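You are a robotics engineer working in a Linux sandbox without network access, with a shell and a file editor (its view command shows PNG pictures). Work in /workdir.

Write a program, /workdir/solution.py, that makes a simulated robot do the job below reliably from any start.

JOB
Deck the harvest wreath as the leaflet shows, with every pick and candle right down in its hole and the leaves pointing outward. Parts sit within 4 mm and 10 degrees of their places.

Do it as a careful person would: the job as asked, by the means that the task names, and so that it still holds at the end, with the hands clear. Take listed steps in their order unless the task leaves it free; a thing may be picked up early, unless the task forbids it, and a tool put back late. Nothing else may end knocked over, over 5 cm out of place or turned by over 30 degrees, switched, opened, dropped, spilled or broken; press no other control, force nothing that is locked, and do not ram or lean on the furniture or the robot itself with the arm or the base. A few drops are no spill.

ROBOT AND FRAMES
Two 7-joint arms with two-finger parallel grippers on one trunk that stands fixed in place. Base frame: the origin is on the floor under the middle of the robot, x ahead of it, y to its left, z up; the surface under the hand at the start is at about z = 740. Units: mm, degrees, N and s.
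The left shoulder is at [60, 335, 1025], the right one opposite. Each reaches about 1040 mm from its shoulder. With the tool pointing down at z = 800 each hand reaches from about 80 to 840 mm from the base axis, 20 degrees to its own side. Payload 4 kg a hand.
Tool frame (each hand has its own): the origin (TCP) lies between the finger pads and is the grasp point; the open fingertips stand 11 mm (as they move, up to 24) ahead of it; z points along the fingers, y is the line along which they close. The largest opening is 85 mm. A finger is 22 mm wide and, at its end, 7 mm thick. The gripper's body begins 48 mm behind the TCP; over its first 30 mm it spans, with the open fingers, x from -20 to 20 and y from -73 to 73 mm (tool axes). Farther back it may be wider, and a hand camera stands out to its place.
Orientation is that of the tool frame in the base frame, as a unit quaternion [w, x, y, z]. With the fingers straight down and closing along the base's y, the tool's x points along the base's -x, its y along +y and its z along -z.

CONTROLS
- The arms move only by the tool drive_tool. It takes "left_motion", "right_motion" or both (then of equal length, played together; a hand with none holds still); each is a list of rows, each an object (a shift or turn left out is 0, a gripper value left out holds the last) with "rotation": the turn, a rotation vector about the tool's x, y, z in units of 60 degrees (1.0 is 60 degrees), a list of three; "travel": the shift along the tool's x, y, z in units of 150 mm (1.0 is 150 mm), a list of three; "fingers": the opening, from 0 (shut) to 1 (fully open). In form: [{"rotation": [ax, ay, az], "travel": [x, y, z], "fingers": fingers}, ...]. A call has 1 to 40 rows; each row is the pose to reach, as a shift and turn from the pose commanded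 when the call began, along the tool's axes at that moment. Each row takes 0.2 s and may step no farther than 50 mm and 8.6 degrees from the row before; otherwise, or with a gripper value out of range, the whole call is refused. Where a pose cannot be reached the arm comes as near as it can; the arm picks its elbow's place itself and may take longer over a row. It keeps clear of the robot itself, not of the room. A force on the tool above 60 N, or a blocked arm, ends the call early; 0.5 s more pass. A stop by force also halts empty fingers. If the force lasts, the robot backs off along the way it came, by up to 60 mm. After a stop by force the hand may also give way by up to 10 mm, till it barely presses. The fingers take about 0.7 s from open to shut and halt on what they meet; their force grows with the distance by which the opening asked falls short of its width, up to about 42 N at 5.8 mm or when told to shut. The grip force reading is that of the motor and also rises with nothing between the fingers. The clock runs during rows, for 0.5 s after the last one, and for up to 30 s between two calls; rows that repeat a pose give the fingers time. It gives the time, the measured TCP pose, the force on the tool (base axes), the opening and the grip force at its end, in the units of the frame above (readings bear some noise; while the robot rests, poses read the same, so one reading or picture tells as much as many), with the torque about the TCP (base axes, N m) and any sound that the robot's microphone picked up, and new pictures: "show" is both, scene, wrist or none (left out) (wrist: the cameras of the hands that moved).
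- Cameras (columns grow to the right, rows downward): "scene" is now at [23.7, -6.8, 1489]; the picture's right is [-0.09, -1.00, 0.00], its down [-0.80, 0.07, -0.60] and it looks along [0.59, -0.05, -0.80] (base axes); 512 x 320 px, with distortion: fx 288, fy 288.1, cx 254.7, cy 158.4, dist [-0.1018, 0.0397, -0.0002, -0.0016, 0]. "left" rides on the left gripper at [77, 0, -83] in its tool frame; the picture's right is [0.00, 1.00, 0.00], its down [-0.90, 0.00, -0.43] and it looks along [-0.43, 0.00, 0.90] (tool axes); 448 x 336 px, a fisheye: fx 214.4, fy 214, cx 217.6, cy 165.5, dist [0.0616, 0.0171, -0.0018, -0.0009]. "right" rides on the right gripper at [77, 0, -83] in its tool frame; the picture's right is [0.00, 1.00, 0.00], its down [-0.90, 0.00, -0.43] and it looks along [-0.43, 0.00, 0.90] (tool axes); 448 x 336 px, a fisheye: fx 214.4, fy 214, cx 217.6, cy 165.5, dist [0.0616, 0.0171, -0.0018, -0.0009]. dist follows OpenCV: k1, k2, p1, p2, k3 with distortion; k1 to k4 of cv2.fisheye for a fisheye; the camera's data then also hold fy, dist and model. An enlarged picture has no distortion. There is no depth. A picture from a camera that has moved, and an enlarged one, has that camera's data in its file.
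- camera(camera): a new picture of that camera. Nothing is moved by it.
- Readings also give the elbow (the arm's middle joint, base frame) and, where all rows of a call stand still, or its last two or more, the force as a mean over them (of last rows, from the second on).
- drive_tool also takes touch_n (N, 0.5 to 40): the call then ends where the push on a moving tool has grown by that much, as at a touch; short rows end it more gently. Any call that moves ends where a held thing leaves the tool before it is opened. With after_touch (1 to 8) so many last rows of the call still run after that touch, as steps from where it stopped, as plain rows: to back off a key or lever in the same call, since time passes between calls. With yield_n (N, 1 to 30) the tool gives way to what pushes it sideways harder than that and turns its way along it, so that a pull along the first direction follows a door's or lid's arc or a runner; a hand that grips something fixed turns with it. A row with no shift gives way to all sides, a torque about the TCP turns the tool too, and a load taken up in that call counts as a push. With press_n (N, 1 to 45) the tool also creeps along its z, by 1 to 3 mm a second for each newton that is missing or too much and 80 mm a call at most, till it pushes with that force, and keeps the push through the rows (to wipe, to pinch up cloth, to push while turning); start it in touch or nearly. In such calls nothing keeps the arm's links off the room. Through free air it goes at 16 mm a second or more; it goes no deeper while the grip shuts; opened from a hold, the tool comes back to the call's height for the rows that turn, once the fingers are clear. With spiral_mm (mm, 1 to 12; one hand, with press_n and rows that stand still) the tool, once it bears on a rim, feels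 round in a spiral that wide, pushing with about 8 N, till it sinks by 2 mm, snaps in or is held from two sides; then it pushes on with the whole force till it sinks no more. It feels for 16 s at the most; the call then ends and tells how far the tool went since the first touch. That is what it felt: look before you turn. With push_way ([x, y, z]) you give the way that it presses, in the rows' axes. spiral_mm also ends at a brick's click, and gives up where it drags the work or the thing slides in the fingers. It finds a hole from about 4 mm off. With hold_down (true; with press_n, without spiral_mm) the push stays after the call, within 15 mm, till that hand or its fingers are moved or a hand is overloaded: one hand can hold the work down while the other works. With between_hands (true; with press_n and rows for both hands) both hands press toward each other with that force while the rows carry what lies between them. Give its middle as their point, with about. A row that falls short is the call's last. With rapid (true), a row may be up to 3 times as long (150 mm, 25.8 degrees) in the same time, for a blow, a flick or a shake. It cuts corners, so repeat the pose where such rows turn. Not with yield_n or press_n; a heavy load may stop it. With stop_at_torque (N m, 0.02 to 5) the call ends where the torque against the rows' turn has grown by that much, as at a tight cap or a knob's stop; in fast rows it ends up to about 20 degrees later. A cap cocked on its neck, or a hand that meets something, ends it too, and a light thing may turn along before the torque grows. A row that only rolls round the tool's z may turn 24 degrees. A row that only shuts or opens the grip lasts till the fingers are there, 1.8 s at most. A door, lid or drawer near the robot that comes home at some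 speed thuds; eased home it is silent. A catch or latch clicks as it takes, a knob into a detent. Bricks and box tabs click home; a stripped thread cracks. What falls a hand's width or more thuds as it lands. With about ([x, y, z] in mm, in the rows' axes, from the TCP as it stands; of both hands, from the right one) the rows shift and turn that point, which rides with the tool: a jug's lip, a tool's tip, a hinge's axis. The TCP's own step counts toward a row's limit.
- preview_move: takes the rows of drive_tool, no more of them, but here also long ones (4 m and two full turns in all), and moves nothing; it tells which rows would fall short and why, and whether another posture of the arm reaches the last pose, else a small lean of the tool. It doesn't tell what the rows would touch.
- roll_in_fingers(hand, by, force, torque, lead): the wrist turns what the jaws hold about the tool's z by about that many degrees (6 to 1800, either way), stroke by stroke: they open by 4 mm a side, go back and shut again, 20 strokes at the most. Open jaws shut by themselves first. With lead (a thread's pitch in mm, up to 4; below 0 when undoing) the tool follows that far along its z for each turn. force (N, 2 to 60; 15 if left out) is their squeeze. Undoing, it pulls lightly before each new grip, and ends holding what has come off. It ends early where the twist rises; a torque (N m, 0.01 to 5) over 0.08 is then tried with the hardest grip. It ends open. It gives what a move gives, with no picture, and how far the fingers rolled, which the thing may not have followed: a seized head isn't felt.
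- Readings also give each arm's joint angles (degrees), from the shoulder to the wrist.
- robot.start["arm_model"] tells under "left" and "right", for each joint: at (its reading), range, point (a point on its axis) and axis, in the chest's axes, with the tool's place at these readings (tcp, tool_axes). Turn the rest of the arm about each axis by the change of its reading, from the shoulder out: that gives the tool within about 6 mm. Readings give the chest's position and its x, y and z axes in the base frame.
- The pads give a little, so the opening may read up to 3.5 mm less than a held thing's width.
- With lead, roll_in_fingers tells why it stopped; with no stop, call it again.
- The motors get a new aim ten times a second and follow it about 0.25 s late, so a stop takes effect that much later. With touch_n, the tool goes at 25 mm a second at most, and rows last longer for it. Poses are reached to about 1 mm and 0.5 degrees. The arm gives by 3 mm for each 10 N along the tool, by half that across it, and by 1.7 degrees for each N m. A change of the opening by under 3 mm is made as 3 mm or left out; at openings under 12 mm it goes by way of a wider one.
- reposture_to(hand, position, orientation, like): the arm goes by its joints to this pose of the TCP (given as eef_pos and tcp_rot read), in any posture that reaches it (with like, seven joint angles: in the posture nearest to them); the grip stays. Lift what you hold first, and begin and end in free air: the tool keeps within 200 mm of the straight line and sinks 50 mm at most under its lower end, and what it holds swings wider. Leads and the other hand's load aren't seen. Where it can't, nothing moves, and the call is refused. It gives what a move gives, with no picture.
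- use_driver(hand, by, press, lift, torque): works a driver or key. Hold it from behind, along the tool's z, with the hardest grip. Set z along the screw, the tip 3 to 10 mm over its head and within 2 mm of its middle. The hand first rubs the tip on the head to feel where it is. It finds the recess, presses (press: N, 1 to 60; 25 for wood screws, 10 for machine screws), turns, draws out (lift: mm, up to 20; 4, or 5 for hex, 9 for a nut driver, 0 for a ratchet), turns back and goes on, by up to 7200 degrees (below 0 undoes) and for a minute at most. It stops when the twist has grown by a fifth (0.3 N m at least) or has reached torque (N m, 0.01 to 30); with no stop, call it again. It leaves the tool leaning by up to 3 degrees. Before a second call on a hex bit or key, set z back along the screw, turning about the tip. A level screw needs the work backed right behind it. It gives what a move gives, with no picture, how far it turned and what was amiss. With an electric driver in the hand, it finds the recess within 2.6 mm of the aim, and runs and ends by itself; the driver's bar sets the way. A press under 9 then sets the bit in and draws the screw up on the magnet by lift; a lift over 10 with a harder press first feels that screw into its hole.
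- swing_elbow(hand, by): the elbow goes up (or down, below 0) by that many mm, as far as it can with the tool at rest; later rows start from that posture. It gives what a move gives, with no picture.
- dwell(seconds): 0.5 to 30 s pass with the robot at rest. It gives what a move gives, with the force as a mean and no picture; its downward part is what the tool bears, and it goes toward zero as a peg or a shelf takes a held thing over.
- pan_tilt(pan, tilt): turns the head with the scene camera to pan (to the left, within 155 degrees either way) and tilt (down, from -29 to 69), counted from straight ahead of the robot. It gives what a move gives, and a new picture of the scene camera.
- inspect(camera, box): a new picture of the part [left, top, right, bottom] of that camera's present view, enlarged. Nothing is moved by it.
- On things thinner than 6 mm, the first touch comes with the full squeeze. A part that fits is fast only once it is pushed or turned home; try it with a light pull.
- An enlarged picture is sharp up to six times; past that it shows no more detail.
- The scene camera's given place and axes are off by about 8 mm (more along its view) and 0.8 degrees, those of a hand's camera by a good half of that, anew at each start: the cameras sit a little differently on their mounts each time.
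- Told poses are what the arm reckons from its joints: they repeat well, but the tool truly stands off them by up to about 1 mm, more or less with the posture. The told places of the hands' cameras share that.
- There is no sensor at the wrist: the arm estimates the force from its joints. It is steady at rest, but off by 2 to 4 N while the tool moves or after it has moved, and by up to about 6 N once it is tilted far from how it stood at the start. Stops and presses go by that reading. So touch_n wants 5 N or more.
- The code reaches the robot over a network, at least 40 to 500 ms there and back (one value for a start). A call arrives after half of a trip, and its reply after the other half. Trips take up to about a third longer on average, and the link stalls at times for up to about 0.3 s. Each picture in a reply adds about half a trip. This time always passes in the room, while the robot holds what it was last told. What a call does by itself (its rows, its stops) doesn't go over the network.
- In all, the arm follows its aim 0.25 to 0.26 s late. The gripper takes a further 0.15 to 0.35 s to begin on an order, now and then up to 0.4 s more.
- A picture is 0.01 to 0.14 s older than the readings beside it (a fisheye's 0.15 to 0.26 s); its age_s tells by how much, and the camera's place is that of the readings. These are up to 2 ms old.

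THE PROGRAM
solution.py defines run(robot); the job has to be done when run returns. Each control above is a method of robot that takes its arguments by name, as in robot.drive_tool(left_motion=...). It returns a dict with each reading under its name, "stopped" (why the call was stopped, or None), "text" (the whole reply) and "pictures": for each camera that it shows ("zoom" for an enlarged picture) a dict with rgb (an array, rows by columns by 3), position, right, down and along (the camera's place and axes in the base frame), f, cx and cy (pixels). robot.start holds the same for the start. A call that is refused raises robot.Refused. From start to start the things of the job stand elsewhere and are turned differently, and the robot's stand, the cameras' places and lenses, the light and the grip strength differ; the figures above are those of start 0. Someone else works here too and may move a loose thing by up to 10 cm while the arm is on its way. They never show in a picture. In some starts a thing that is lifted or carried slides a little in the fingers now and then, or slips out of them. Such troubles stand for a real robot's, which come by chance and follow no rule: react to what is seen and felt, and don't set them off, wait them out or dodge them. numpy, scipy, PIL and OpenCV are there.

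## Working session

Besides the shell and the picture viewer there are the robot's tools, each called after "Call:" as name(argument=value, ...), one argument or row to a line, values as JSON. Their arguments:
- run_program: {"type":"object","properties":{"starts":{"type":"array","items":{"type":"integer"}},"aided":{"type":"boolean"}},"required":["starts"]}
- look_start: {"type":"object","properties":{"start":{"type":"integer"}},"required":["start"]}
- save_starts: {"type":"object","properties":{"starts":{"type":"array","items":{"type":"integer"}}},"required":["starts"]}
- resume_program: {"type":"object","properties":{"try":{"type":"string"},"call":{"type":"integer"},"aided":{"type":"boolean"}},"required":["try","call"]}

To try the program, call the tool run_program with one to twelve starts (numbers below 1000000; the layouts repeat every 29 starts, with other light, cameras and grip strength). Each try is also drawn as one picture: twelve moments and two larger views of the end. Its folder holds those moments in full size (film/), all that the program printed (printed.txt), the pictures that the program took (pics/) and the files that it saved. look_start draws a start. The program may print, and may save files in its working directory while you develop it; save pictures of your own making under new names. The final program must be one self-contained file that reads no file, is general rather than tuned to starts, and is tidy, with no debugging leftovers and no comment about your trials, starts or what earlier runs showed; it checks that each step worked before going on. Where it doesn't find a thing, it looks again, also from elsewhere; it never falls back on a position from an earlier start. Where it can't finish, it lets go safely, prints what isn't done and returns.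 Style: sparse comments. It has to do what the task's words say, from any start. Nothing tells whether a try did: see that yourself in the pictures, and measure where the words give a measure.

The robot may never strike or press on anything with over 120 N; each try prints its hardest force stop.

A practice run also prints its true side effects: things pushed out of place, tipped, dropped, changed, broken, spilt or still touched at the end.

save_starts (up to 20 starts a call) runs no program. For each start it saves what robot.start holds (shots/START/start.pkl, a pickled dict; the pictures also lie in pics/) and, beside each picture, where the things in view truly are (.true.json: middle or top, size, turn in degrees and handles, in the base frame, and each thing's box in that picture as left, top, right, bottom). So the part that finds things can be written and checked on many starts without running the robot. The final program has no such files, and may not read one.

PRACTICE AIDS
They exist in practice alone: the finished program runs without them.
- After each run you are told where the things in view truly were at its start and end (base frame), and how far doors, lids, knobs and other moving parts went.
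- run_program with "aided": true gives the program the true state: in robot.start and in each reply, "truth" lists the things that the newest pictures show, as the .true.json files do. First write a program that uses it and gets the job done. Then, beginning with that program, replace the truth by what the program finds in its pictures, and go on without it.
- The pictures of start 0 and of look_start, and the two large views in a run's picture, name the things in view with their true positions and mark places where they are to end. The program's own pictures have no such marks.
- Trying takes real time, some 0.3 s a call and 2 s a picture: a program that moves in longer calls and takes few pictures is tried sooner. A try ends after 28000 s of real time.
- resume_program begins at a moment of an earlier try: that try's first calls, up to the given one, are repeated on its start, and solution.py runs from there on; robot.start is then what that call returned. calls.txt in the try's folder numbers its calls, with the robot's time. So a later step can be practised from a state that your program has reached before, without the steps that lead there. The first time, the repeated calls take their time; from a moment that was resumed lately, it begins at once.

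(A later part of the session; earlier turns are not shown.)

```bash
cd /workdir && cat src/s4_arm.py
```

```text
# ---------------------------------------------------------------- arms

class Trouble(Exception):
    """A step did not work out; the caller looks again and goes on."""


class Refusal(Trouble):
    """The robot did not take a call."""


class Slip(Trouble):
    """A part has left its place between the fingers."""


class Chain:
    """An arm's kinematics."""
    REST = np.array([-10.0, 25, -45, 85, 15, 80, 0])

    def __init__(self, start, side):
        model = start['arm_model'][side]
        chest = from_axes(start['chest axes'], start['chest position'])
        self.zero, self.limits = np.array(model['at']), np.array(model['range'])
        self.points = carry(chest, np.array(model['point']))
        self.axes = unit(model['axis']) @ chest[:3, :3].T
        self.tool = chest @ from_axes(model['tool_axes'], model['tcp'])
        self.cross = np.array([np.cross(np.eye(3), axis) for axis in self.axes])

    def forward(self, Q):
        R, t = np.eye(3), np.zeros((len(Q), 3))
        joints, axes = np.empty((2, len(Q), 7, 3))
        for i, a in enumerate(np.radians(Q - self.zero).T[..., None, None]):
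            joints[:, i], axes[:, i] = R @ self.points[i] + t, R @ self.axes[i]
            R = R @ (np.eye(3) + np.sin(a) * self.cross[i] + (1 - np.cos(a)) * self.cross[i] @ self.cross[i])
            t = joints[:, i] - R @ self.points[i]
        return frame(R, t) @ self.tool, joints, axes

    def solve(self, tools):
        """Elbow-up joint angles for tool poses, and how many degrees they keep from limits and singularities."""
        Q = np.tile(self.REST, (len(tools), 1))
        lo, hi = self.limits.T
        for i in range(45):
            T, joints, axes = self.forward(Q)
            now, wanted = T[:, :3, 2], tools[:, :3, 2]
            lean = unit(np.cross(now, wanted)) * np.radians(angle(now, wanted))[:, None]
            error = np.c_[(tools[:, :3, 3] - T[:, :3, 3]) / 300, lean]
            J = np.concatenate([np.cross(axes, T[:, None, :3, 3] - joints) / 300, axes], 2).swapaxes(1, 2)
            pushed = np.maximum(Q - hi + 25, 0) + np.minimum(Q - lo - 25, 0)
            ease = (self.REST - Q) * (0.2, 0.2, 0.2, 0, 0.06, 0, 0) - pushed * (0.4, 0.4, 0.4, 0, 0.4, 0.6, 0)
            ease = np.radians(ease) * (i < 37)
            damped = J @ J.swapaxes(1, 2) + 2e-3 * np.eye(6)
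            step = ease + (J.swapaxes(1, 2) @ np.linalg.solve(damped, error[..., None] - J @ ease[..., None]))[..., 0]
            step *= np.minimum(1, 0.3 / np.maximum(np.abs(step).max(1, keepdims=True), 1e-9))
            Q[:, :6] = np.clip(Q + np.degrees(step), lo, hi)[:, :6]
        T, _, axes = self.forward(Q)
        now, wanted = T[:, :3, 0], tools[:, :3, 0]
        roll = np.arctan2((np.cross(now, wanted) * axes[:, 6]).sum(1), (now * wanted).sum(1))
        Q[:, 6] = wrap(Q[:, 6] + np.degrees(roll))
        room = np.minimum(Q - lo, hi - Q) - (0, 0, 0, 3, 0, 0, 8)
        room = np.minimum(room.min(1), Q[:, 5] - 8)
        return Q, np.where(norm(error, axis=1) < 0.005, room, -99)

    def stretch(self, position, direction):
        """The wrist's distance from the shoulder for such tool poses, as a share of the arm's length."""
        shoulder, elbow, wrist = self.points[[1, 3, 5]]
        back = norm(self.tool[:3, 3] - wrist)
        return norm(position - back * direction - shoulder, axis=-1) / (norm(elbow - shoulder) + norm(wrist - elbow))

    def balls(self, Q):
        """Points along the upper arm and forearm, whose radius is about 55 mm."""
        joints = self.forward(Q)[1]
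        s = np.linspace(0, 1, 7)[:, None]
        return np.concatenate([joints[:, a, None] * (1 - s) + joints[:, b, None] * s for a, b in ((2, 3), (3, 5))], 1)


class Arm:
    def __init__(self, robot, readings, side):
        self.robot, self.readings, self.side = robot, readings, side
        self.sign = 1 if side == 'left' else -1
        self.chain = Chain(robot.start, side)
        self.lens = robot.start['pictures'][side]
        self.offset, self.error, self.bias = np.eye(4), np.eye(4), np.eye(4)
        self.told_mount = inv(self.tool) @ camera_pose(self.lens)
        self.gain, self.sees = None, True
        self.told_pairs, self.dead_ends = [], []
        self.home = frame(turn((0, 180, 0)), (330, self.sign * 480, 1080)) @ spin(2, 90.0)
        self.world = self.other = None
        self.held, self.held_at = None, 0.0
        self.settled = True

    @property
    def told(self):
        w, x, y, z = self.readings[self.side + '_tcp_rot']
        return frame(Rotation.from_quat((x, y, z, w)).as_matrix(), self.readings[self.side + '_eef_pos'])

    @property
    def tool(self):
        return self.offset @ self.bias @ self.told

    @property
    def mount(self):
        return self.told_mount @ self.error

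    @property
    def joints(self):
        return np.array(self.readings[self.side + '_joint angles'])

    @property
    def opening(self):
        return float(np.clip(self.readings[self.side + '_opening'], 0, 85))

    def find_bias(self):
        """Splits the told gap from tool to camera into the mount and a constant shift of the tool's reading."""
        A = np.concatenate([np.c_[tool[:3, :3], np.eye(3)] for tool, _ in self.told_pairs] + [0.2 * np.eye(6)[3:]])
        b = np.concatenate([eye - tool[:3, 3] for tool, eye in self.told_pairs] + [np.zeros(3)])
        x = np.linalg.lstsq(A, b, rcond=None)[0]
        self.told_mount[:3, 3], self.bias = x[:3], shift(x[3:])

    def call(self, control, **arguments):
        try:
            reply = control(**arguments)
        except self.robot.Refused as refusal:
            raise Refusal(f'the {self.side} arm refused a move ({refusal})')
        self.readings.update(reply)
        self.settled = False
        if self.held and abs(self.opening - self.held_at) > 5:
            self.held_at = self.opening
            raise Slip(f'the {self.held.shape.name} slipped')
        return reply

    def drive(self, tools, opening=None, **options):
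        """Drives through these poses, a row each. True if it ran to its end."""
        moves = inv(self.tool) @ tools
        turns = Rotation.from_matrix(moves[:, :3, :3]).as_rotvec(degrees=True)
        rows = [{'travel': (p / 150).tolist(), 'rotation': (r / 60).tolist()} for p, r in zip(moves[:, :3, 3], turns)]
        if opening is not None:
            rows[0]['fingers'] = float(np.clip(opening / 85, 0, 1))
        return not self.call(self.robot.drive_tool, **{self.side + '_motion': rows}, **options)['stopped']

    def slide(self, goal, step=15.0, hold=1, **options):
        move = inv(self.tool) @ goal
        rotation = Rotation.from_matrix(move[:3, :3]).as_rotvec(degrees=True)
        n = int(np.clip(np.ceil(max(norm(move[:3, 3]) / step, norm(rotation) / 6)), 1, 40 - hold))
        s = np.minimum(np.arange(1, n + hold + 1) / n, 1)[:, None]
        return self.drive(self.tool @ frame(turn(rotation * s), move[:3, 3] * s), **options)

    def sweep(self, goal, ends):
        """Drives the tool along its way in a straight joint move between two postures, easing in and out."""
        misses = np.array([self.tool, goal])[:, :3, 3] - self.chain.forward(ends)[0][:, :3, 3]

        def along(s):
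            shares = np.c_[1 - s, s]
            return shift(shares @ misses) @ self.chain.forward(shares @ ends)[0]

        s = np.linspace(0, 1, 101)
        tools = along(s)
        strides = norm(np.diff(tools[:, :3, 3], axis=0), axis=1)
        steps = np.maximum(strides / 36, rotation_between(tools[1:], tools[:-1]) / 6.5)
        rows = np.r_[0, np.cumsum(np.maximum(steps, np.ptp(ends, axis=0).max() / 800))]
        cuts = np.linspace(0, rows[-1], int(rows[-1] / 19) + 2)
        for a, b in zip(cuts, cuts[1:]):
            n = int(b - a) + 3
            speeds = np.minimum(np.minimum(np.arange(1, n + 1), np.arange(n, 0, -1)), 3)
            tools = along(np.interp(a + (b - a) * np.cumsum(speeds) / speeds.sum(), rows, s))
            if not self.drive(tools):
                raise Trouble(f'the {self.side} arm was stopped on its way')
            if not self.stands_at(tools[-1]):
                return

    def stands_at(self, pose):
        return norm(self.tool[:3, 3] - pose[:3, 3]) < 8 and rotation_between(self.tool, pose) < 4

    def take_posture(self, pose, posture):
        """Goes by the joints where the drive fell short or has left the elbow far from its place."""
        arrived, path = self.stands_at(pose), np.linspace(self.joints, posture, 24)
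        elbows = self.chain.forward(path)[1][:, 3]
        if arrived and norm(elbows[0] - elbows[-1]) < 130:
            return
        if min(self.clearance(path).min(), self.gap_to_other(path).min()) < (20 if arrived else 5):
            if arrived:
                return
            raise Trouble(f'the {self.side} arm fell short')
        dbg('  reposture', self.side, arrived, self.joints.round(), posture.round(), quiet=arrived)
        told = inv(self.offset @ self.bias) @ pose
        x, y, z, w = Rotation.from_matrix(told[:3, :3]).as_quat().tolist()
        try:
            stopped = self.call(self.robot.reposture_to, hand=self.side, position=told[:3, 3].tolist(),
                                orientation=[w, x, y, z], like=posture.tolist())['stopped']
        except Refusal:
            stopped = not arrived
        if stopped:
            raise Trouble(f'the {self.side} arm did not get to its place')

    def fingers(self, opening):
        self.drive(np.array([self.tool] * 5), opening)

    def withdraw(self, distance):
        return self.slide(self.tool @ shift(-distance * UP), step=10.0)

    def spheres(self, Q):
        """The whole arm as coarse spheres: centres for each posture, and radii."""
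        hand = np.array([(0, 28, 0, 36), (0, -28, 0, 36), (0, 42, -55, 44), (0, -42, -55, 44), (0, 0, -110, 58),
                         (72, 0, -95, 34), (45, 0, -160, 58), (0, 0, -210, 55), (0, 0, -260, 55)], float)
        balls = self.chain.balls(Q)
        centres = np.concatenate([carry(self.chain.forward(Q)[0], hand[:, :3]), balls], 1)
        return centres, np.r_[hand[:, 3], [58] * balls.shape[1]]

    def gap_to_other(self, Q, other_Q=None):
        mine, r = self.spheres(Q)
        theirs, s = self.other.spheres(self.other.joints[None] if other_Q is None else other_Q)
        return (norm(mine[:, :, None] - theirs[:, None], axis=-1) - r[:, None] - s).min((1, 2))

    def clearance(self, Q, tools=None, opening=None):
        """How far the arm and what it holds keep from the things on the table, for each posture."""
        tools = self.chain.forward(Q)[0] if tools is None else tools
        opening = self.opening if opening is None else opening
        room = np.minimum(self.world.hand_clearance(tools, opening, opening),
                          self.world.distance(self.chain.balls(Q)).min(1) - 58)
        if self.held:
            room = np.minimum(room, self.world.distance(carry(tools @ self.held.pose, self.held.shape.surface)).min(1))
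        return room

    def raised(self, tool, height):
        """The pose lifted, and drawn toward the shoulder as far as the arm's length asks for."""
        inward = unit((self.chain.points[1] - tool[:3, 3]) * (1, 1, 0))
        poses = shift(height * UP + np.outer(np.arange(0, 150, 5), inward)) @ tool
        return poses[np.argmax(self.chain.stretch(poses[:, :3, 3], poses[:, :3, 2]) < 0.975)]

    def route(self, goal, gap):
        """Straight joint moves that lead to the goal, each as its last pose and its two postures, or None."""
        lifts = (0, 45, 100, 180)
        poses = np.array([self.raised(T, h) if h else T for T in (self.tool, goal) for h in lifts] + [self.home])
        Q, room = self.chain.solve(poses)
        Q[0], room[0] = self.joints, 1
        if room[4] < 0:
            return None
        ends = self.clearance(Q[[0, 4]])
        gap = min(gap, self.gap_to_other(Q[:1])[0] - 3)

        @lru_cache(maxsize=None)
        def free(a, b):
            path = np.linspace(Q[a], Q[b], int(np.abs((Q[b] - Q[a]) * (1, 1, 1, 1, 0.5, 0.5, 0.2)).max() / 1.5) + 3)
            needed = np.minimum(12, np.minimum(ends[0] if a == 0 else 99, ends[1] if b == 4 else 99) - 2.5)
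            X = self.chain.forward(path)[0][:, :3, 3]
            stray = norm(X[:, None] - np.linspace(X[0], X[-1], 20), axis=-1).min(1).max()
            return (stray < 260 and X[:, 2].min() > min(X[0, 2], X[-1, 2]) - 40 and self.gap_to_other(path).min() > gap
                    and self.clearance(path).min() > needed)

        options = sorted(itertools.product(range(4), range(4, 8)), key=lambda o: lifts[o[0]] + lifts[o[1] - 4])
        for middle in ((), (8,)):
            for a, b in options:
                stops = list(dict.fromkeys((0, a, *middle, b, 4)))
                legs = list(zip(stops, stops[1:]))
                if (room[stops] >= 0).all() and all(free(*leg) for leg in legs):
                    return [(poses[j], Q[[i, j]]) for i, j in legs]
        return None

    def travel(self, goal, gap=40.0):
        """A move through free air; the other arm makes way where it has to."""
        if norm(goal[:3, 3] - self.tool[:3, 3]) < 2 and rotation_between(goal, self.tool) < 1:
            return
        legs = self.route(goal, gap)
        if legs is None and gap > 10 and not self.other.held:
            self.other.travel(self.other.home, gap=10)
            legs = self.route(goal, gap)
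        self.dead_ends.append((goal, 120))
        if legs is None:
            raise Trouble(f'the {self.side} arm has no clear way')
        try:
            for pose, postures in legs:
                self.sweep(pose, postures)
                self.take_posture(pose, postures[1])
        except Slip:
            self.dead_ends.pop()
            raise
        self.dead_ends.pop()

    def shoot(self, target, radius):
        """An enlarged picture of a ball around the target, once both arms are at rest."""
        if not (self.settled and self.other.settled):
            self.call(self.robot.dwell, seconds=0.5)
            self.settled = self.other.settled = True
        lens = self.lens
        x = carry(inv(self.tool @ self.mount), target)
        off = np.radians(angle(x, UP))
        middle = unit(x[:2]) * lens['f'] * off * (1 + lens['dist'][0] * off ** 2) + (lens['cx'], lens['cy'])
        half = max(lens['f'] * np.arctan(radius / norm(x)), 37)
        size = np.array(lens['rgb'].shape[1::-1])
        middle = np.clip(middle, 20, size - 20)
        box = np.r_[np.maximum(middle - half, 0), np.minimum(middle + half, size)]
        picture = self.robot.inspect(camera=self.side, box=np.round(box).astype(int).tolist())['pictures']['zoom']
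        self.told_pairs.append((self.told, np.array(picture['position'])))
        if self.gain is None:
            self.gain = colour_gain(picture['rgb'])
        view = View.of(picture, self.offset @ camera_pose(picture) @ self.error, self.gain)
        for arm in (self, self.other):
            view.hide_hand(arm.tool, arm.opening)
        return view

    def looks(self, target, radius, distance, count, twist=0.0):
        """Pictures of the target from well separated directions; twist also varies the camera's roll."""
        sights = np.concatenate([[-UP]] + [circle(n) * np.sin(a) - UP * np.cos(a) for n, a in ((8, 0.3), (12, 0.56))])
        cameras = (frame(p=target - sights * distance) @ pointing(sights))[:, None] @ spin(2, np.arange(0, 360, 30.0))
        tools = cameras.reshape(-1, 4, 4) @ spin(0, -13.0) @ inv(self.mount)
        sights = np.repeat(sights, 12, 0)
        Q, room = self.chain.solve(tools)
        usable, taken = room > 4, []
        while len(taken) < count and usable.any():
            cost = (np.abs(Q - self.joints) * (1, 1, 1, 1, 1, 1, 0.6)).max(1) / 12 + np.maximum(15 - room, 0) / 4
            if taken:
                rolls = np.minimum(np.abs(Q[:, 6] - Q[taken, 6:]), 90)
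                cost -= (np.minimum(angle(sights, sights[taken, None]), 45) + twist * rolls).min(0)
            else:
                cost -= angle(sights, -UP) / 4
            i = np.argmin(np.where(usable, cost, np.inf))
            usable[i] = False
            if self.clearance(Q[i:i + 1])[0] < 20:
                continue
            try:
                self.travel(tools[i])
            except Slip:
                raise
            except Trouble:
                usable &= rotation_between(tools, tools[i]) > 35
                continue
            taken.append(i)
            yield self.shoot(target, radius)
```

View /workdir/runs/031_start1006/film.png

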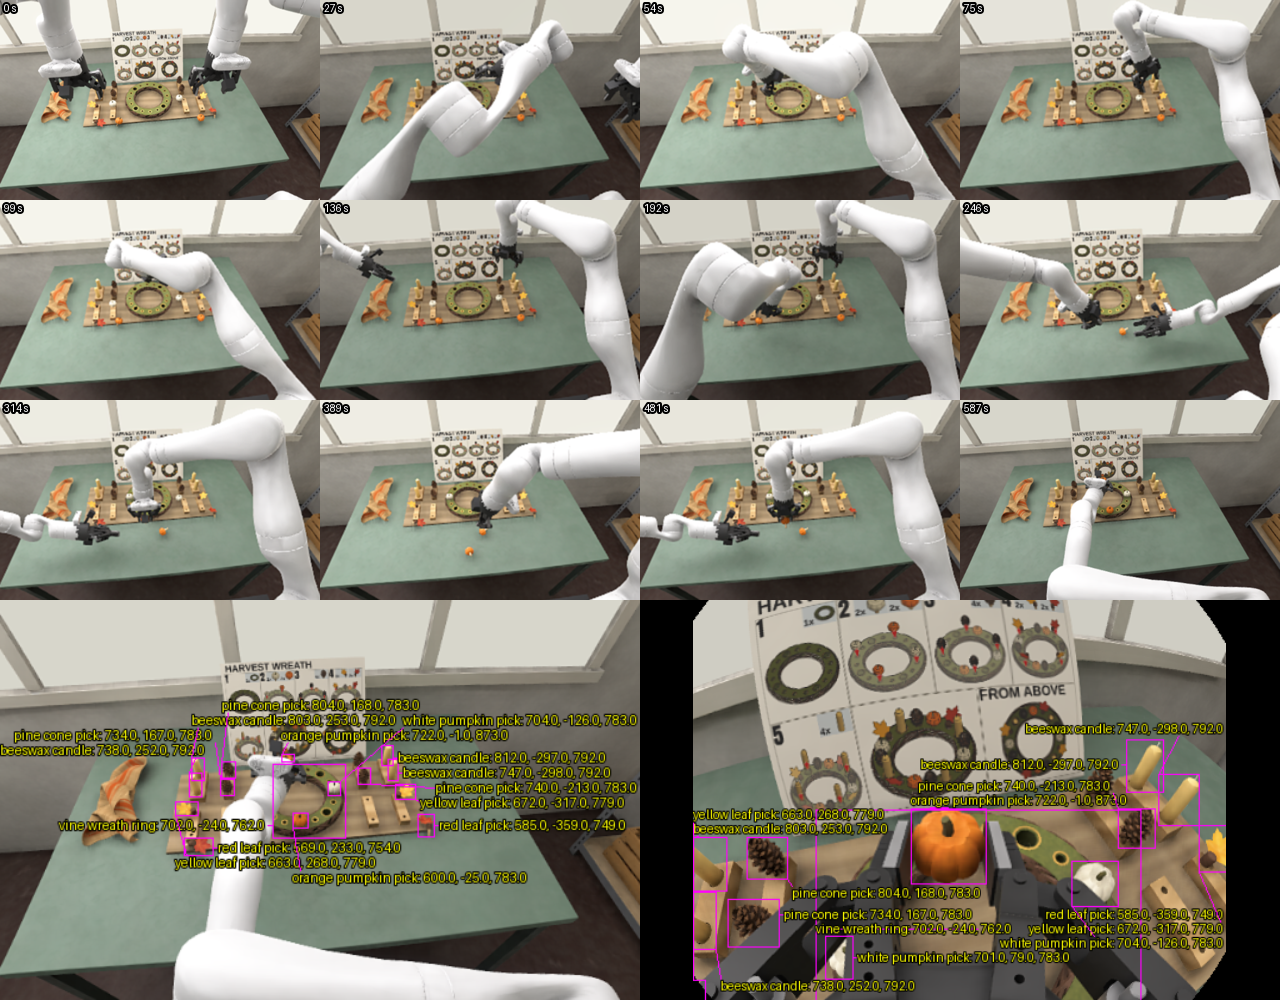

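```bash
cd /workdir && cat src/s7_job.py
```

```text
# ---------------------------------------------------------------- the job

def in_tool_frame(view, tool):
    return View(view.rgb, view.f, view.centre, inv(tool) @ view.pose, view.open)


class Decker(Bench):
    """Takes the parts one by one and sets them in."""

    def __init__(self, robot):
        super().__init__(robot)
        self.tries, self.reseated, self.mishaps = dict.fromkeys(SHAPES, 0), [], []
        self.last, self.busy_with = self.arms[0], None

    def mishaps_near(self, part, reach):
        return sum(norm(part.middle - place) < reach for place in self.mishaps)

    def confirm(self, arm, part, trust):
        """The part's pose as one more picture corrects it, or None if it is not there."""
        if not arm.sees:
            return part.pose
        shape, sunk = part.shape, self.world.sunk(part.pose)
        sight = Sight(arm.shoot(part.middle, shape.radius + 25), shape, part.middle, 0.5, slack=0.2)
        pose, (share,) = refine([sight], part.pose, sunk, (5, 4, 3, 2, 2), trust)
        dbg('confirm', part.kind, share, carry(pose, shape.anchor) - carry(part.pose, shape.anchor), shape.turned_by(pose, part.pose), view=(sight, pose, sunk), quiet=share > 0.65)
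        needed = 0.5 * 0.75 ** self.mishaps_near(part, 4)
        near = shape.moved_by(pose, part.pose) < 3.5 and shape.turned_by(pose, part.pose) < 8
        return pose if near and share > needed else None

    def grip(self, arm, part, grasp):
        shape, world = part.shape, self.world
        arm.fingers(opening_at(world, part.pose @ grasp, part))
        arm.travel(part.pose @ grasp @ shift(-APPROACH * UP))
        lean = 0.2 if part.tilt < 0.1 else 1.5
        pose = self.confirm(arm, part, (1, 1, 0.7, lean, lean, 2))
        if pose is None:
            raise Trouble(f'the {shape.name} has moved')
        part.pose, tool = pose, pose @ grasp
        arm.dead_ends.append((tool, 25))
        arm.slide(tool @ shift(-40 * UP))
        if not arm.slide(tool, hold=2, touch_n=12) and norm(arm.tool[:3, 3] - tool[:3, 3]) > 3:
            raise Trouble(f'the fingers met something at the {shape.name}')
        arm.fingers(0)
        dbg('grip', arm.opening, arm.readings[arm.side + '_contact_force'], (inv(tool) @ arm.tool)[:3, 3], quiet=True)
        if abs(arm.opening - shape.width) > 5:
            raise Trouble(f'the fingers missed the {shape.name}')
        arm.dead_ends.pop()
        held = inv(arm.tool) @ pose
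        anchor = carry(held, shape.anchor)
        arm.held = Part(part.kind, shift((0, -anchor[1], 0)) @ swung(held, anchor, held[:3, 2] * (1, 0, 1)), 0.8)
        arm.held_at = arm.opening
        world.parts.remove(part)

    def let_go(self, arm):
        part = self.busy_with = arm.held
        part.pose, arm.held = arm.tool @ part.pose, None
        self.world.parts.append(part)
        arm.fingers(opening_at(self.world, arm.tool, part))
        arm.withdraw(APPROACH)
        return part

    def own_sight(self, arm):
        part = arm.held
        view = arm.shoot(carry(arm.tool, part.middle), part.shape.radius + 25)
        return Sight(in_tool_frame(view, arm.tool), part.shape, part.middle, 0.35, slack=0.3)

    def sits_as_known(self, arm):
        """Checks the part in the fingers with the hand's own camera, and corrects its pose a little."""
        part, sight = arm.held, self.own_sight(arm)
        pose, (share,) = refine([sight], part.pose, 0, (6, 4, 3, 2, 2), (0.7, 0.5, 0.7, 2, 1, 3))
        dbg('own', share, part.shape.moved_by(pose, part.pose), part.shape.turned_by(pose, part.pose), pose[:3, 3] - part.pose[:3, 3], view=(sight, pose, 0), held=(arm, part.pose, pose), quiet=share > 0.75 * part.quality)
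        moved = part.shape.moved_by(pose, part.pose) > 1.8 or part.shape.turned_by(pose, part.pose) > 6
        if moved or share < 0.75 * part.quality:
            part.quality = min(share, part.quality)
            return False
        part.pose = pose
        return True

    def station(self, arm):
        """Two poses in which the hand shows its part, and from where the other hand looks at it."""
        place, other = carry(self.world.board, (-BOARD_SIZE[0] - 75, 0, 130)) * (1, 0, 1), arm.other
        yaw, down, roll = lattice((90, 70, 50), (18, 26), (0, 30, -30, 60, -60)).reshape(-1, 3).T
        sights = shift(place - 25 * UP) @ spin(2, yaw * arm.sign) @ spin(1, 90 + down) @ spin(2, roll - 90)
        posts = sights @ shift(-205 * UP) @ spin(0, -24.0) @ inv(other.mount)
        Q, slack = other.chain.solve(posts)
        room = np.minimum(slack, 25) + 2 * np.minimum(other.clearance(Q), 25)
        best = np.argmax(room - down / 2 - np.abs(roll) / 10 + yaw / 20)
        tools = shift(place) @ spin(2, yaw[best] * arm.sign + np.arange(0, 360, 90)) @ spin(1, 180.0)
        Q, slack = arm.chain.solve(tools)
        order = np.argsort(np.abs(Q[:, 6] - arm.joints[6]) + 1000 * (slack < 5))
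        return [tools[order[0]], next(tools[i] for i in order if (i - order[0]) % 2)], posts[best]

    def measure(self, arm):
        """Finds with both hands' cameras how the part lies in the fingers."""
        part, shape = arm.held, arm.held.shape
        tools, post = self.station(arm)
        views = []
        for tool in tools if arm.other.sees else ():
            arm.travel(tool)
            arm.other.travel(post, gap=8)
            views.append(in_tool_frame(arm.other.shoot(carry(arm.tool, part.middle), shape.radius + 35), arm.tool))
        sights = [Sight(view, shape, part.middle, 0.4, slack=0.7) for view in views]
        if arm.sees:
            sights.append(self.own_sight(arm))
        coarse = [Sight(sight.view, shape, part.middle, 1.3) for sight in sights]
        pivot = shift(carry(part.pose, shape.anchor))
        x, z, lean = lattice(range(-9, 10, 3), range(-12, 16, 3), range(-90, 91, 10)).reshape(-1, 3).T
        poses = shift(np.c_[x, 0 * x, z]) @ pivot @ spin(1, lean) @ inv(pivot) @ part.pose
        scores = np.array([sum(sight.evidence(pose, 0) for sight in coarse) for pose in poses])
        fits = [refine(sights, pose, 0, (5, 4, 3, 2, 2, 1.5)) for pose in [part.pose, *poses[np.argsort(-scores)[:3]]]]
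        pose, shares = max(fits, key=lambda fit: sum(s.evidence(fit[0], 0) for s in sights) + 1500 * fit[1].mean())
        dbg('measure', shares, pose[:3, 3] - part.pose[:3, 3], shape.turned_by(pose, part.pose), held=(arm, part.pose, pose))
        for sight in sights: dbg(view=(sight, pose, 0))
        if shares.mean() < 0.45:
            raise Trouble(f'the {shape.name} was not made out in the fingers')
        unmoved = shape.moved_by(pose, part.pose) < 1.5 and shape.turned_by(pose, part.pose) < 5
        part.pose, part.quality = right_way_round(sights, pose), min(shares[-1], part.quality if unmoved else 0.8)

    def insert(self, arm, seat, feel_around):
        """Sets the held part in. False if it is still in the fingers."""
        world, part, depth = self.world, arm.held, arm.held.shape.depth
        hole = norm(world.mouths() - seat[:3, 3], axis=1).argmin()
        in_ring, tool = inv(world.ring) @ shift(-UP) @ seat, seat @ inv(part.pose)
        arm.travel(arm.raised(tool @ shift(-90 * UP), 90 * (1 + tool[2, 2])))
        if arm.sees and not self.follow_ring(arm.shoot(world.mouths()[hole], 115)):
            self.find_ring_again(arm)
        if arm.sees and not self.sits_as_known(arm):
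            return False
        tool = world.ring @ in_ring @ inv(part.pose)
        arm.travel(shift((depth + 16) * UP) @ tool)
        for aside in [np.zeros(3), *1.8 * circle(5)][:6 if feel_around else 1]:
            if arm.slide(shift(aside + (depth + 4) * UP) @ tool, step=6.0, hold=2, touch_n=9):
                arm.slide(shift(aside - 1.5 * UP) @ tool, step=3.0, touch_n=9)
            if 2 < arm.tool[2, 3] - tool[2, 3] < depth - 2.8:
                dbg('firm', hole, arm.tool[2, 3] - tool[2, 3])
                arm.slide(shift(aside - 1.5 * UP) @ tool, step=3.0, touch_n=18)
            short = arm.tool[2, 3] - tool[2, 3]
            dbg('insert', hole, short, arm.tool[:2, 3] - tool[:2, 3], arm.readings[arm.side + '_contact_force'], quiet=short < 2.5)
            if short < depth - 7:
                self.let_go(arm)
                part.pose = world.seat(hole)
                pose = self.confirm(arm, part, (2, 2, 2, 3, 3, 8))
                if pose is None:
                    self.review(part)
                else:
                    part.hole, part.pose = hole, pose
                return True
            arm.slide(shift(7 * UP) @ arm.tool, step=4.0)
        arm.slide(shift(15 * UP) @ arm.tool)
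        return False

    def lay_down(self, arm):
        world, part = self.world, arm.held
        pose = plan_place(arm, rests(world, part), 40)
        if pose is None:
            reach = max(carry(part.pose, part.shape.surface)[:, 2].max(), 25)
            tools = shift(free_spot(world, part) + (reach + 3) * UP) @ spin(2, np.arange(0, 360, 30)) @ spin(1, 180.0)
            pins = (tools @ part.pose)[:, :3, 3] - carry(tools, part.middle)
            tool = tools[np.argmax(pins @ (-0.6, arm.sign, 0) - 999 * (arm.chain.solve(tools)[1] < 5))]
        else:
            tool = pose @ inv(part.pose)
        arm.travel(shift(35 * UP) @ tool)
        arm.slide(tool, touch_n=7)
        self.review(self.let_go(arm))

    def stroke(self, part, arm, tools):
        """Pushes the part with the shut fingertips, and looks at what came of it."""
        dbg('STROKE', part.kind, part.middle, arm.side, angle(tools[0, :3, 2], -UP), tools[-1, :3, 3] - tools[0, :3, 3])
        arm.fingers(0)
        arm.travel(shift(APPROACH * UP) @ tools[0])
        arm.slide(shift(20 * UP) @ tools[0])
        arm.slide(tools[0], step=3.0, touch_n=6)
        dbg(' touch', arm.tool[:3, 3] - tools[0, :3, 3], arm.readings[arm.side + '_contact_force'])
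        arm.drive(shift(max(arm.tool[2, 3] - tools[0, 2, 3] - 2.5, 0) * UP) @ tools, touch_n=12)
        dbg(' stroked', arm.tool[:3, 3] - tools[-1, :3, 3], arm.readings[arm.side + '_contact_force'])
        arm.slide(shift(45 * UP) @ arm.tool, step=7.0)
        self.review(part)

    def fill(self, loose):
        """Brings one of these parts into the ring, or at least into a better pose."""
        world = self.world
        part = min(loose, key=lambda p: (self.mishaps_near(p, 30), -np.sign(p.middle[1]) * self.last.sign, p.tilt))
        self.busy_with = part
        limit = (12 if part.shape.round else 24) + 3 * self.tries[part.kind]
        self.tries[part.kind] += 1
        direct = plan_pick(self.arms, part, seats(world, part), limit)
        plan = direct or plan_pick(self.arms, part, rests(world, part), 60) or plan_pick(self.arms, part, None, 60)
        if plan is None:
            plan = self.mishaps_near(part, 60) and not world.sunk(part.pose) and plan_drag(self.arms, part)
            if not plan:
                raise Trouble(f'there is no room to take the {part.shape.name}')
            return self.stroke(part, *plan)
        arm = self.last = plan[0]
        dbg('PICK', part.kind, part.middle, part.tilt, arm.side, angle((part.pose @ plan[1])[:3, 2], -UP), clearance_at(world, (part.pose @ plan[1])[None], part), 'direct' if direct else 'REST')
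        self.grip(arm, part, plan[1])
        sunk = world.sunk(part.pose)
        if not arm.slide(shift((sunk + 20) * UP) @ arm.tool, step=7.0):
            raise Trouble(f'the {part.shape.name} did not come free')
        unsure = not arm.sees or (part.shape.round and not sunk)
        for attempt in range(4 if direct else 0):
            if attempt or unsure:
                self.measure(arm)
            seat = plan_place(arm, seats(world, arm.held), limit + 6)
            if seat is None:
                break
            if self.insert(arm, seat, feel_around=attempt > 0):
                self.tries[part.kind] = 0
                return
        dbg('lay down')
        self.lay_down(arm)

    def reseat(self, part):
        """Turns a part in its hole and pushes it down. It is not pulled out, as the ring might come with it."""
        world, self.busy_with = self.world, part
        self.reseated.append(part.hole)
        plan = world.seating(part)[2] > 5 and plan_turn(self.arms, part)
        if plan:
            return self.stroke(part, *plan)
        seat = world.seat(part.hole)
        if part.shape.round:
            seat = seat @ spin(2, heading(inv(seat) @ part.pose))
        plan = plan_pick(self.arms, part, (seat @ spins(part.shape), 0.0), 60)
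        if plan is None:
            raise Trouble(f'there is no room to put the {part.shape.name} right')
        arm, grasp = plan
        dbg('RESEAT', part.kind, part.hole, world.seating(part), arm.side, angle((part.pose @ grasp)[:3, 2], -UP), clearance_at(world, (part.pose @ grasp)[None], part))
        self.grip(arm, part, grasp)
        arm.slide(shift(-1.5 * UP) @ seat @ inv(arm.held.pose), step=3.0, hold=2, touch_n=12)
        self.review(self.let_go(arm))

    def check(self):
        """Looks the wreath over, and takes a closer look at what does not seem to sit right."""
        world = self.world
        seated = [part for part in world.parts if part.hole is not None]
        arm = min(self.arms, key=lambda arm: (not arm.sees, norm(arm.tool[:3, 3] - world.ring[:3, 3])))
        views = list(arm.looks(world.ring[:3, 3] + 20 * UP, 165, 310, 3))
        if world.empty_holes() and not any(self.follow_ring(view) for view in views):
            self.find_ring_again(arm)
            views = list(arm.looks(world.ring[:3, 3] + 20 * UP, 165, 310, 3))
        if not views:
            raise Trouble('the wreath could not be looked at')
        for part in seated:
            seat = world.seat(part.hole)
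            sights = [Sight(view, part.shape, carry(seat, part.shape.middle), 0.5, slack=0.5) for view in views]
            pose, shares = refine(sights, seat, part.shape.depth, trust=(3, 3, 3, 4, 4, 10))
            part.quality = shares.mean()
            if part.quality > 0.4:
                part.pose = pose
        seen = [part for part in seated if part.quality > 0.4]
        if len(seen) < len(seated) / 2:
            raise Trouble('the wreath was not made out')
        if not world.empty_holes():
            collars = np.array([carry(part.pose, part.shape.depth * UP) for part in seen])
            world.ring = adjust_ring(world.ring, [part.hole for part in seen], collars)
        for part in seated:
            dbg('seat', part.kind, part.hole, world.seating(part), part.quality, quiet=part in seen and world.sits_right(part))
            if part not in seen or not world.sits_right(part):
                self.review(part)

    def free_hand(self, arm):
        """Lays down what the hand holds, or draws it back from what it is near."""
        if arm.held and arm.opening < 3:
            part = self.busy_with = arm.held
            part.pose, arm.held = arm.tool @ part.pose, None
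            part.pose[2, 3] += self.world.table + 20 - part.middle[2]
            self.world.parts.append(part)
        if arm.held:
            self.lay_down(arm)
        elif arm.clearance(arm.joints[None])[0] < 12:
            arm.fingers(arm.opening + 10)
            arm.withdraw(APPROACH)

    def recover(self):
        """Frees the hands and finds again what may have moved."""
        for arm in self.arms:
            self.free_hand(arm)
        if self.busy_with in self.world.parts:
            self.mishaps.append(self.busy_with.middle)
            self.review(self.busy_with)
        self.busy_with = None

    def advance(self, kinds):
        """Does the next thing that these kinds of parts need. False if there is none."""
        world = self.world
        if not world.loose(kinds):
            self.check()
        while self.missing(kinds) and not world.loose(kinds) and self.vain_searches < 3:
            self.search(kinds, world.ring[:3, 3])
        askew = [part for part in world.parts
                 if part.hole is not None and self.reseated.count(part.hole) < 5 and not world.sits_right(part)]
        if world.loose(kinds):
            self.fill(world.loose(kinds))
        elif askew:
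            self.reseat(askew[0])
        else:
            return False
        return True

    def complete(self, kinds):
        """Works on till all parts of these kinds are seen in their holes."""
        troubled = False
        for _ in range(30):
            try:
                if troubled:
                    self.recover()
                    troubled = False
                if not self.advance(kinds):
                    break
            except Trouble as trouble:
                print(f'Trying again, as {trouble}.')
                troubled = True
        if self.world.empty_holes(kinds):
            raise Trouble('a step could not be finished')

    def deck(self):
        self.set_up()
        for kinds in itertools.accumulate(STEPS):
            self.complete(kinds)

    def finish(self):
        for arm in self.arms:
            try:
                self.free_hand(arm)
                arm.travel(arm.home)
            except Trouble as trouble:
                print(f'The {arm.side} arm stays where it is, as {trouble}.')
        done = [part.hole for part in self.world.parts if part.hole is not None and self.world.sits_right(part)]
        left = [SHAPES[kind].name for hole, kind in enumerate(PATTERN) if hole not in done]
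        print('Not in place: ' + ', '.join(left) + '.' if left else 'The wreath is decked.')


def run(robot):
    decker = Decker(robot)
    try:
        decker.deck()
    except Trouble as trouble:
        print(f'Stopped, as {trouble}.')
    finally:
        decker.finish()
```

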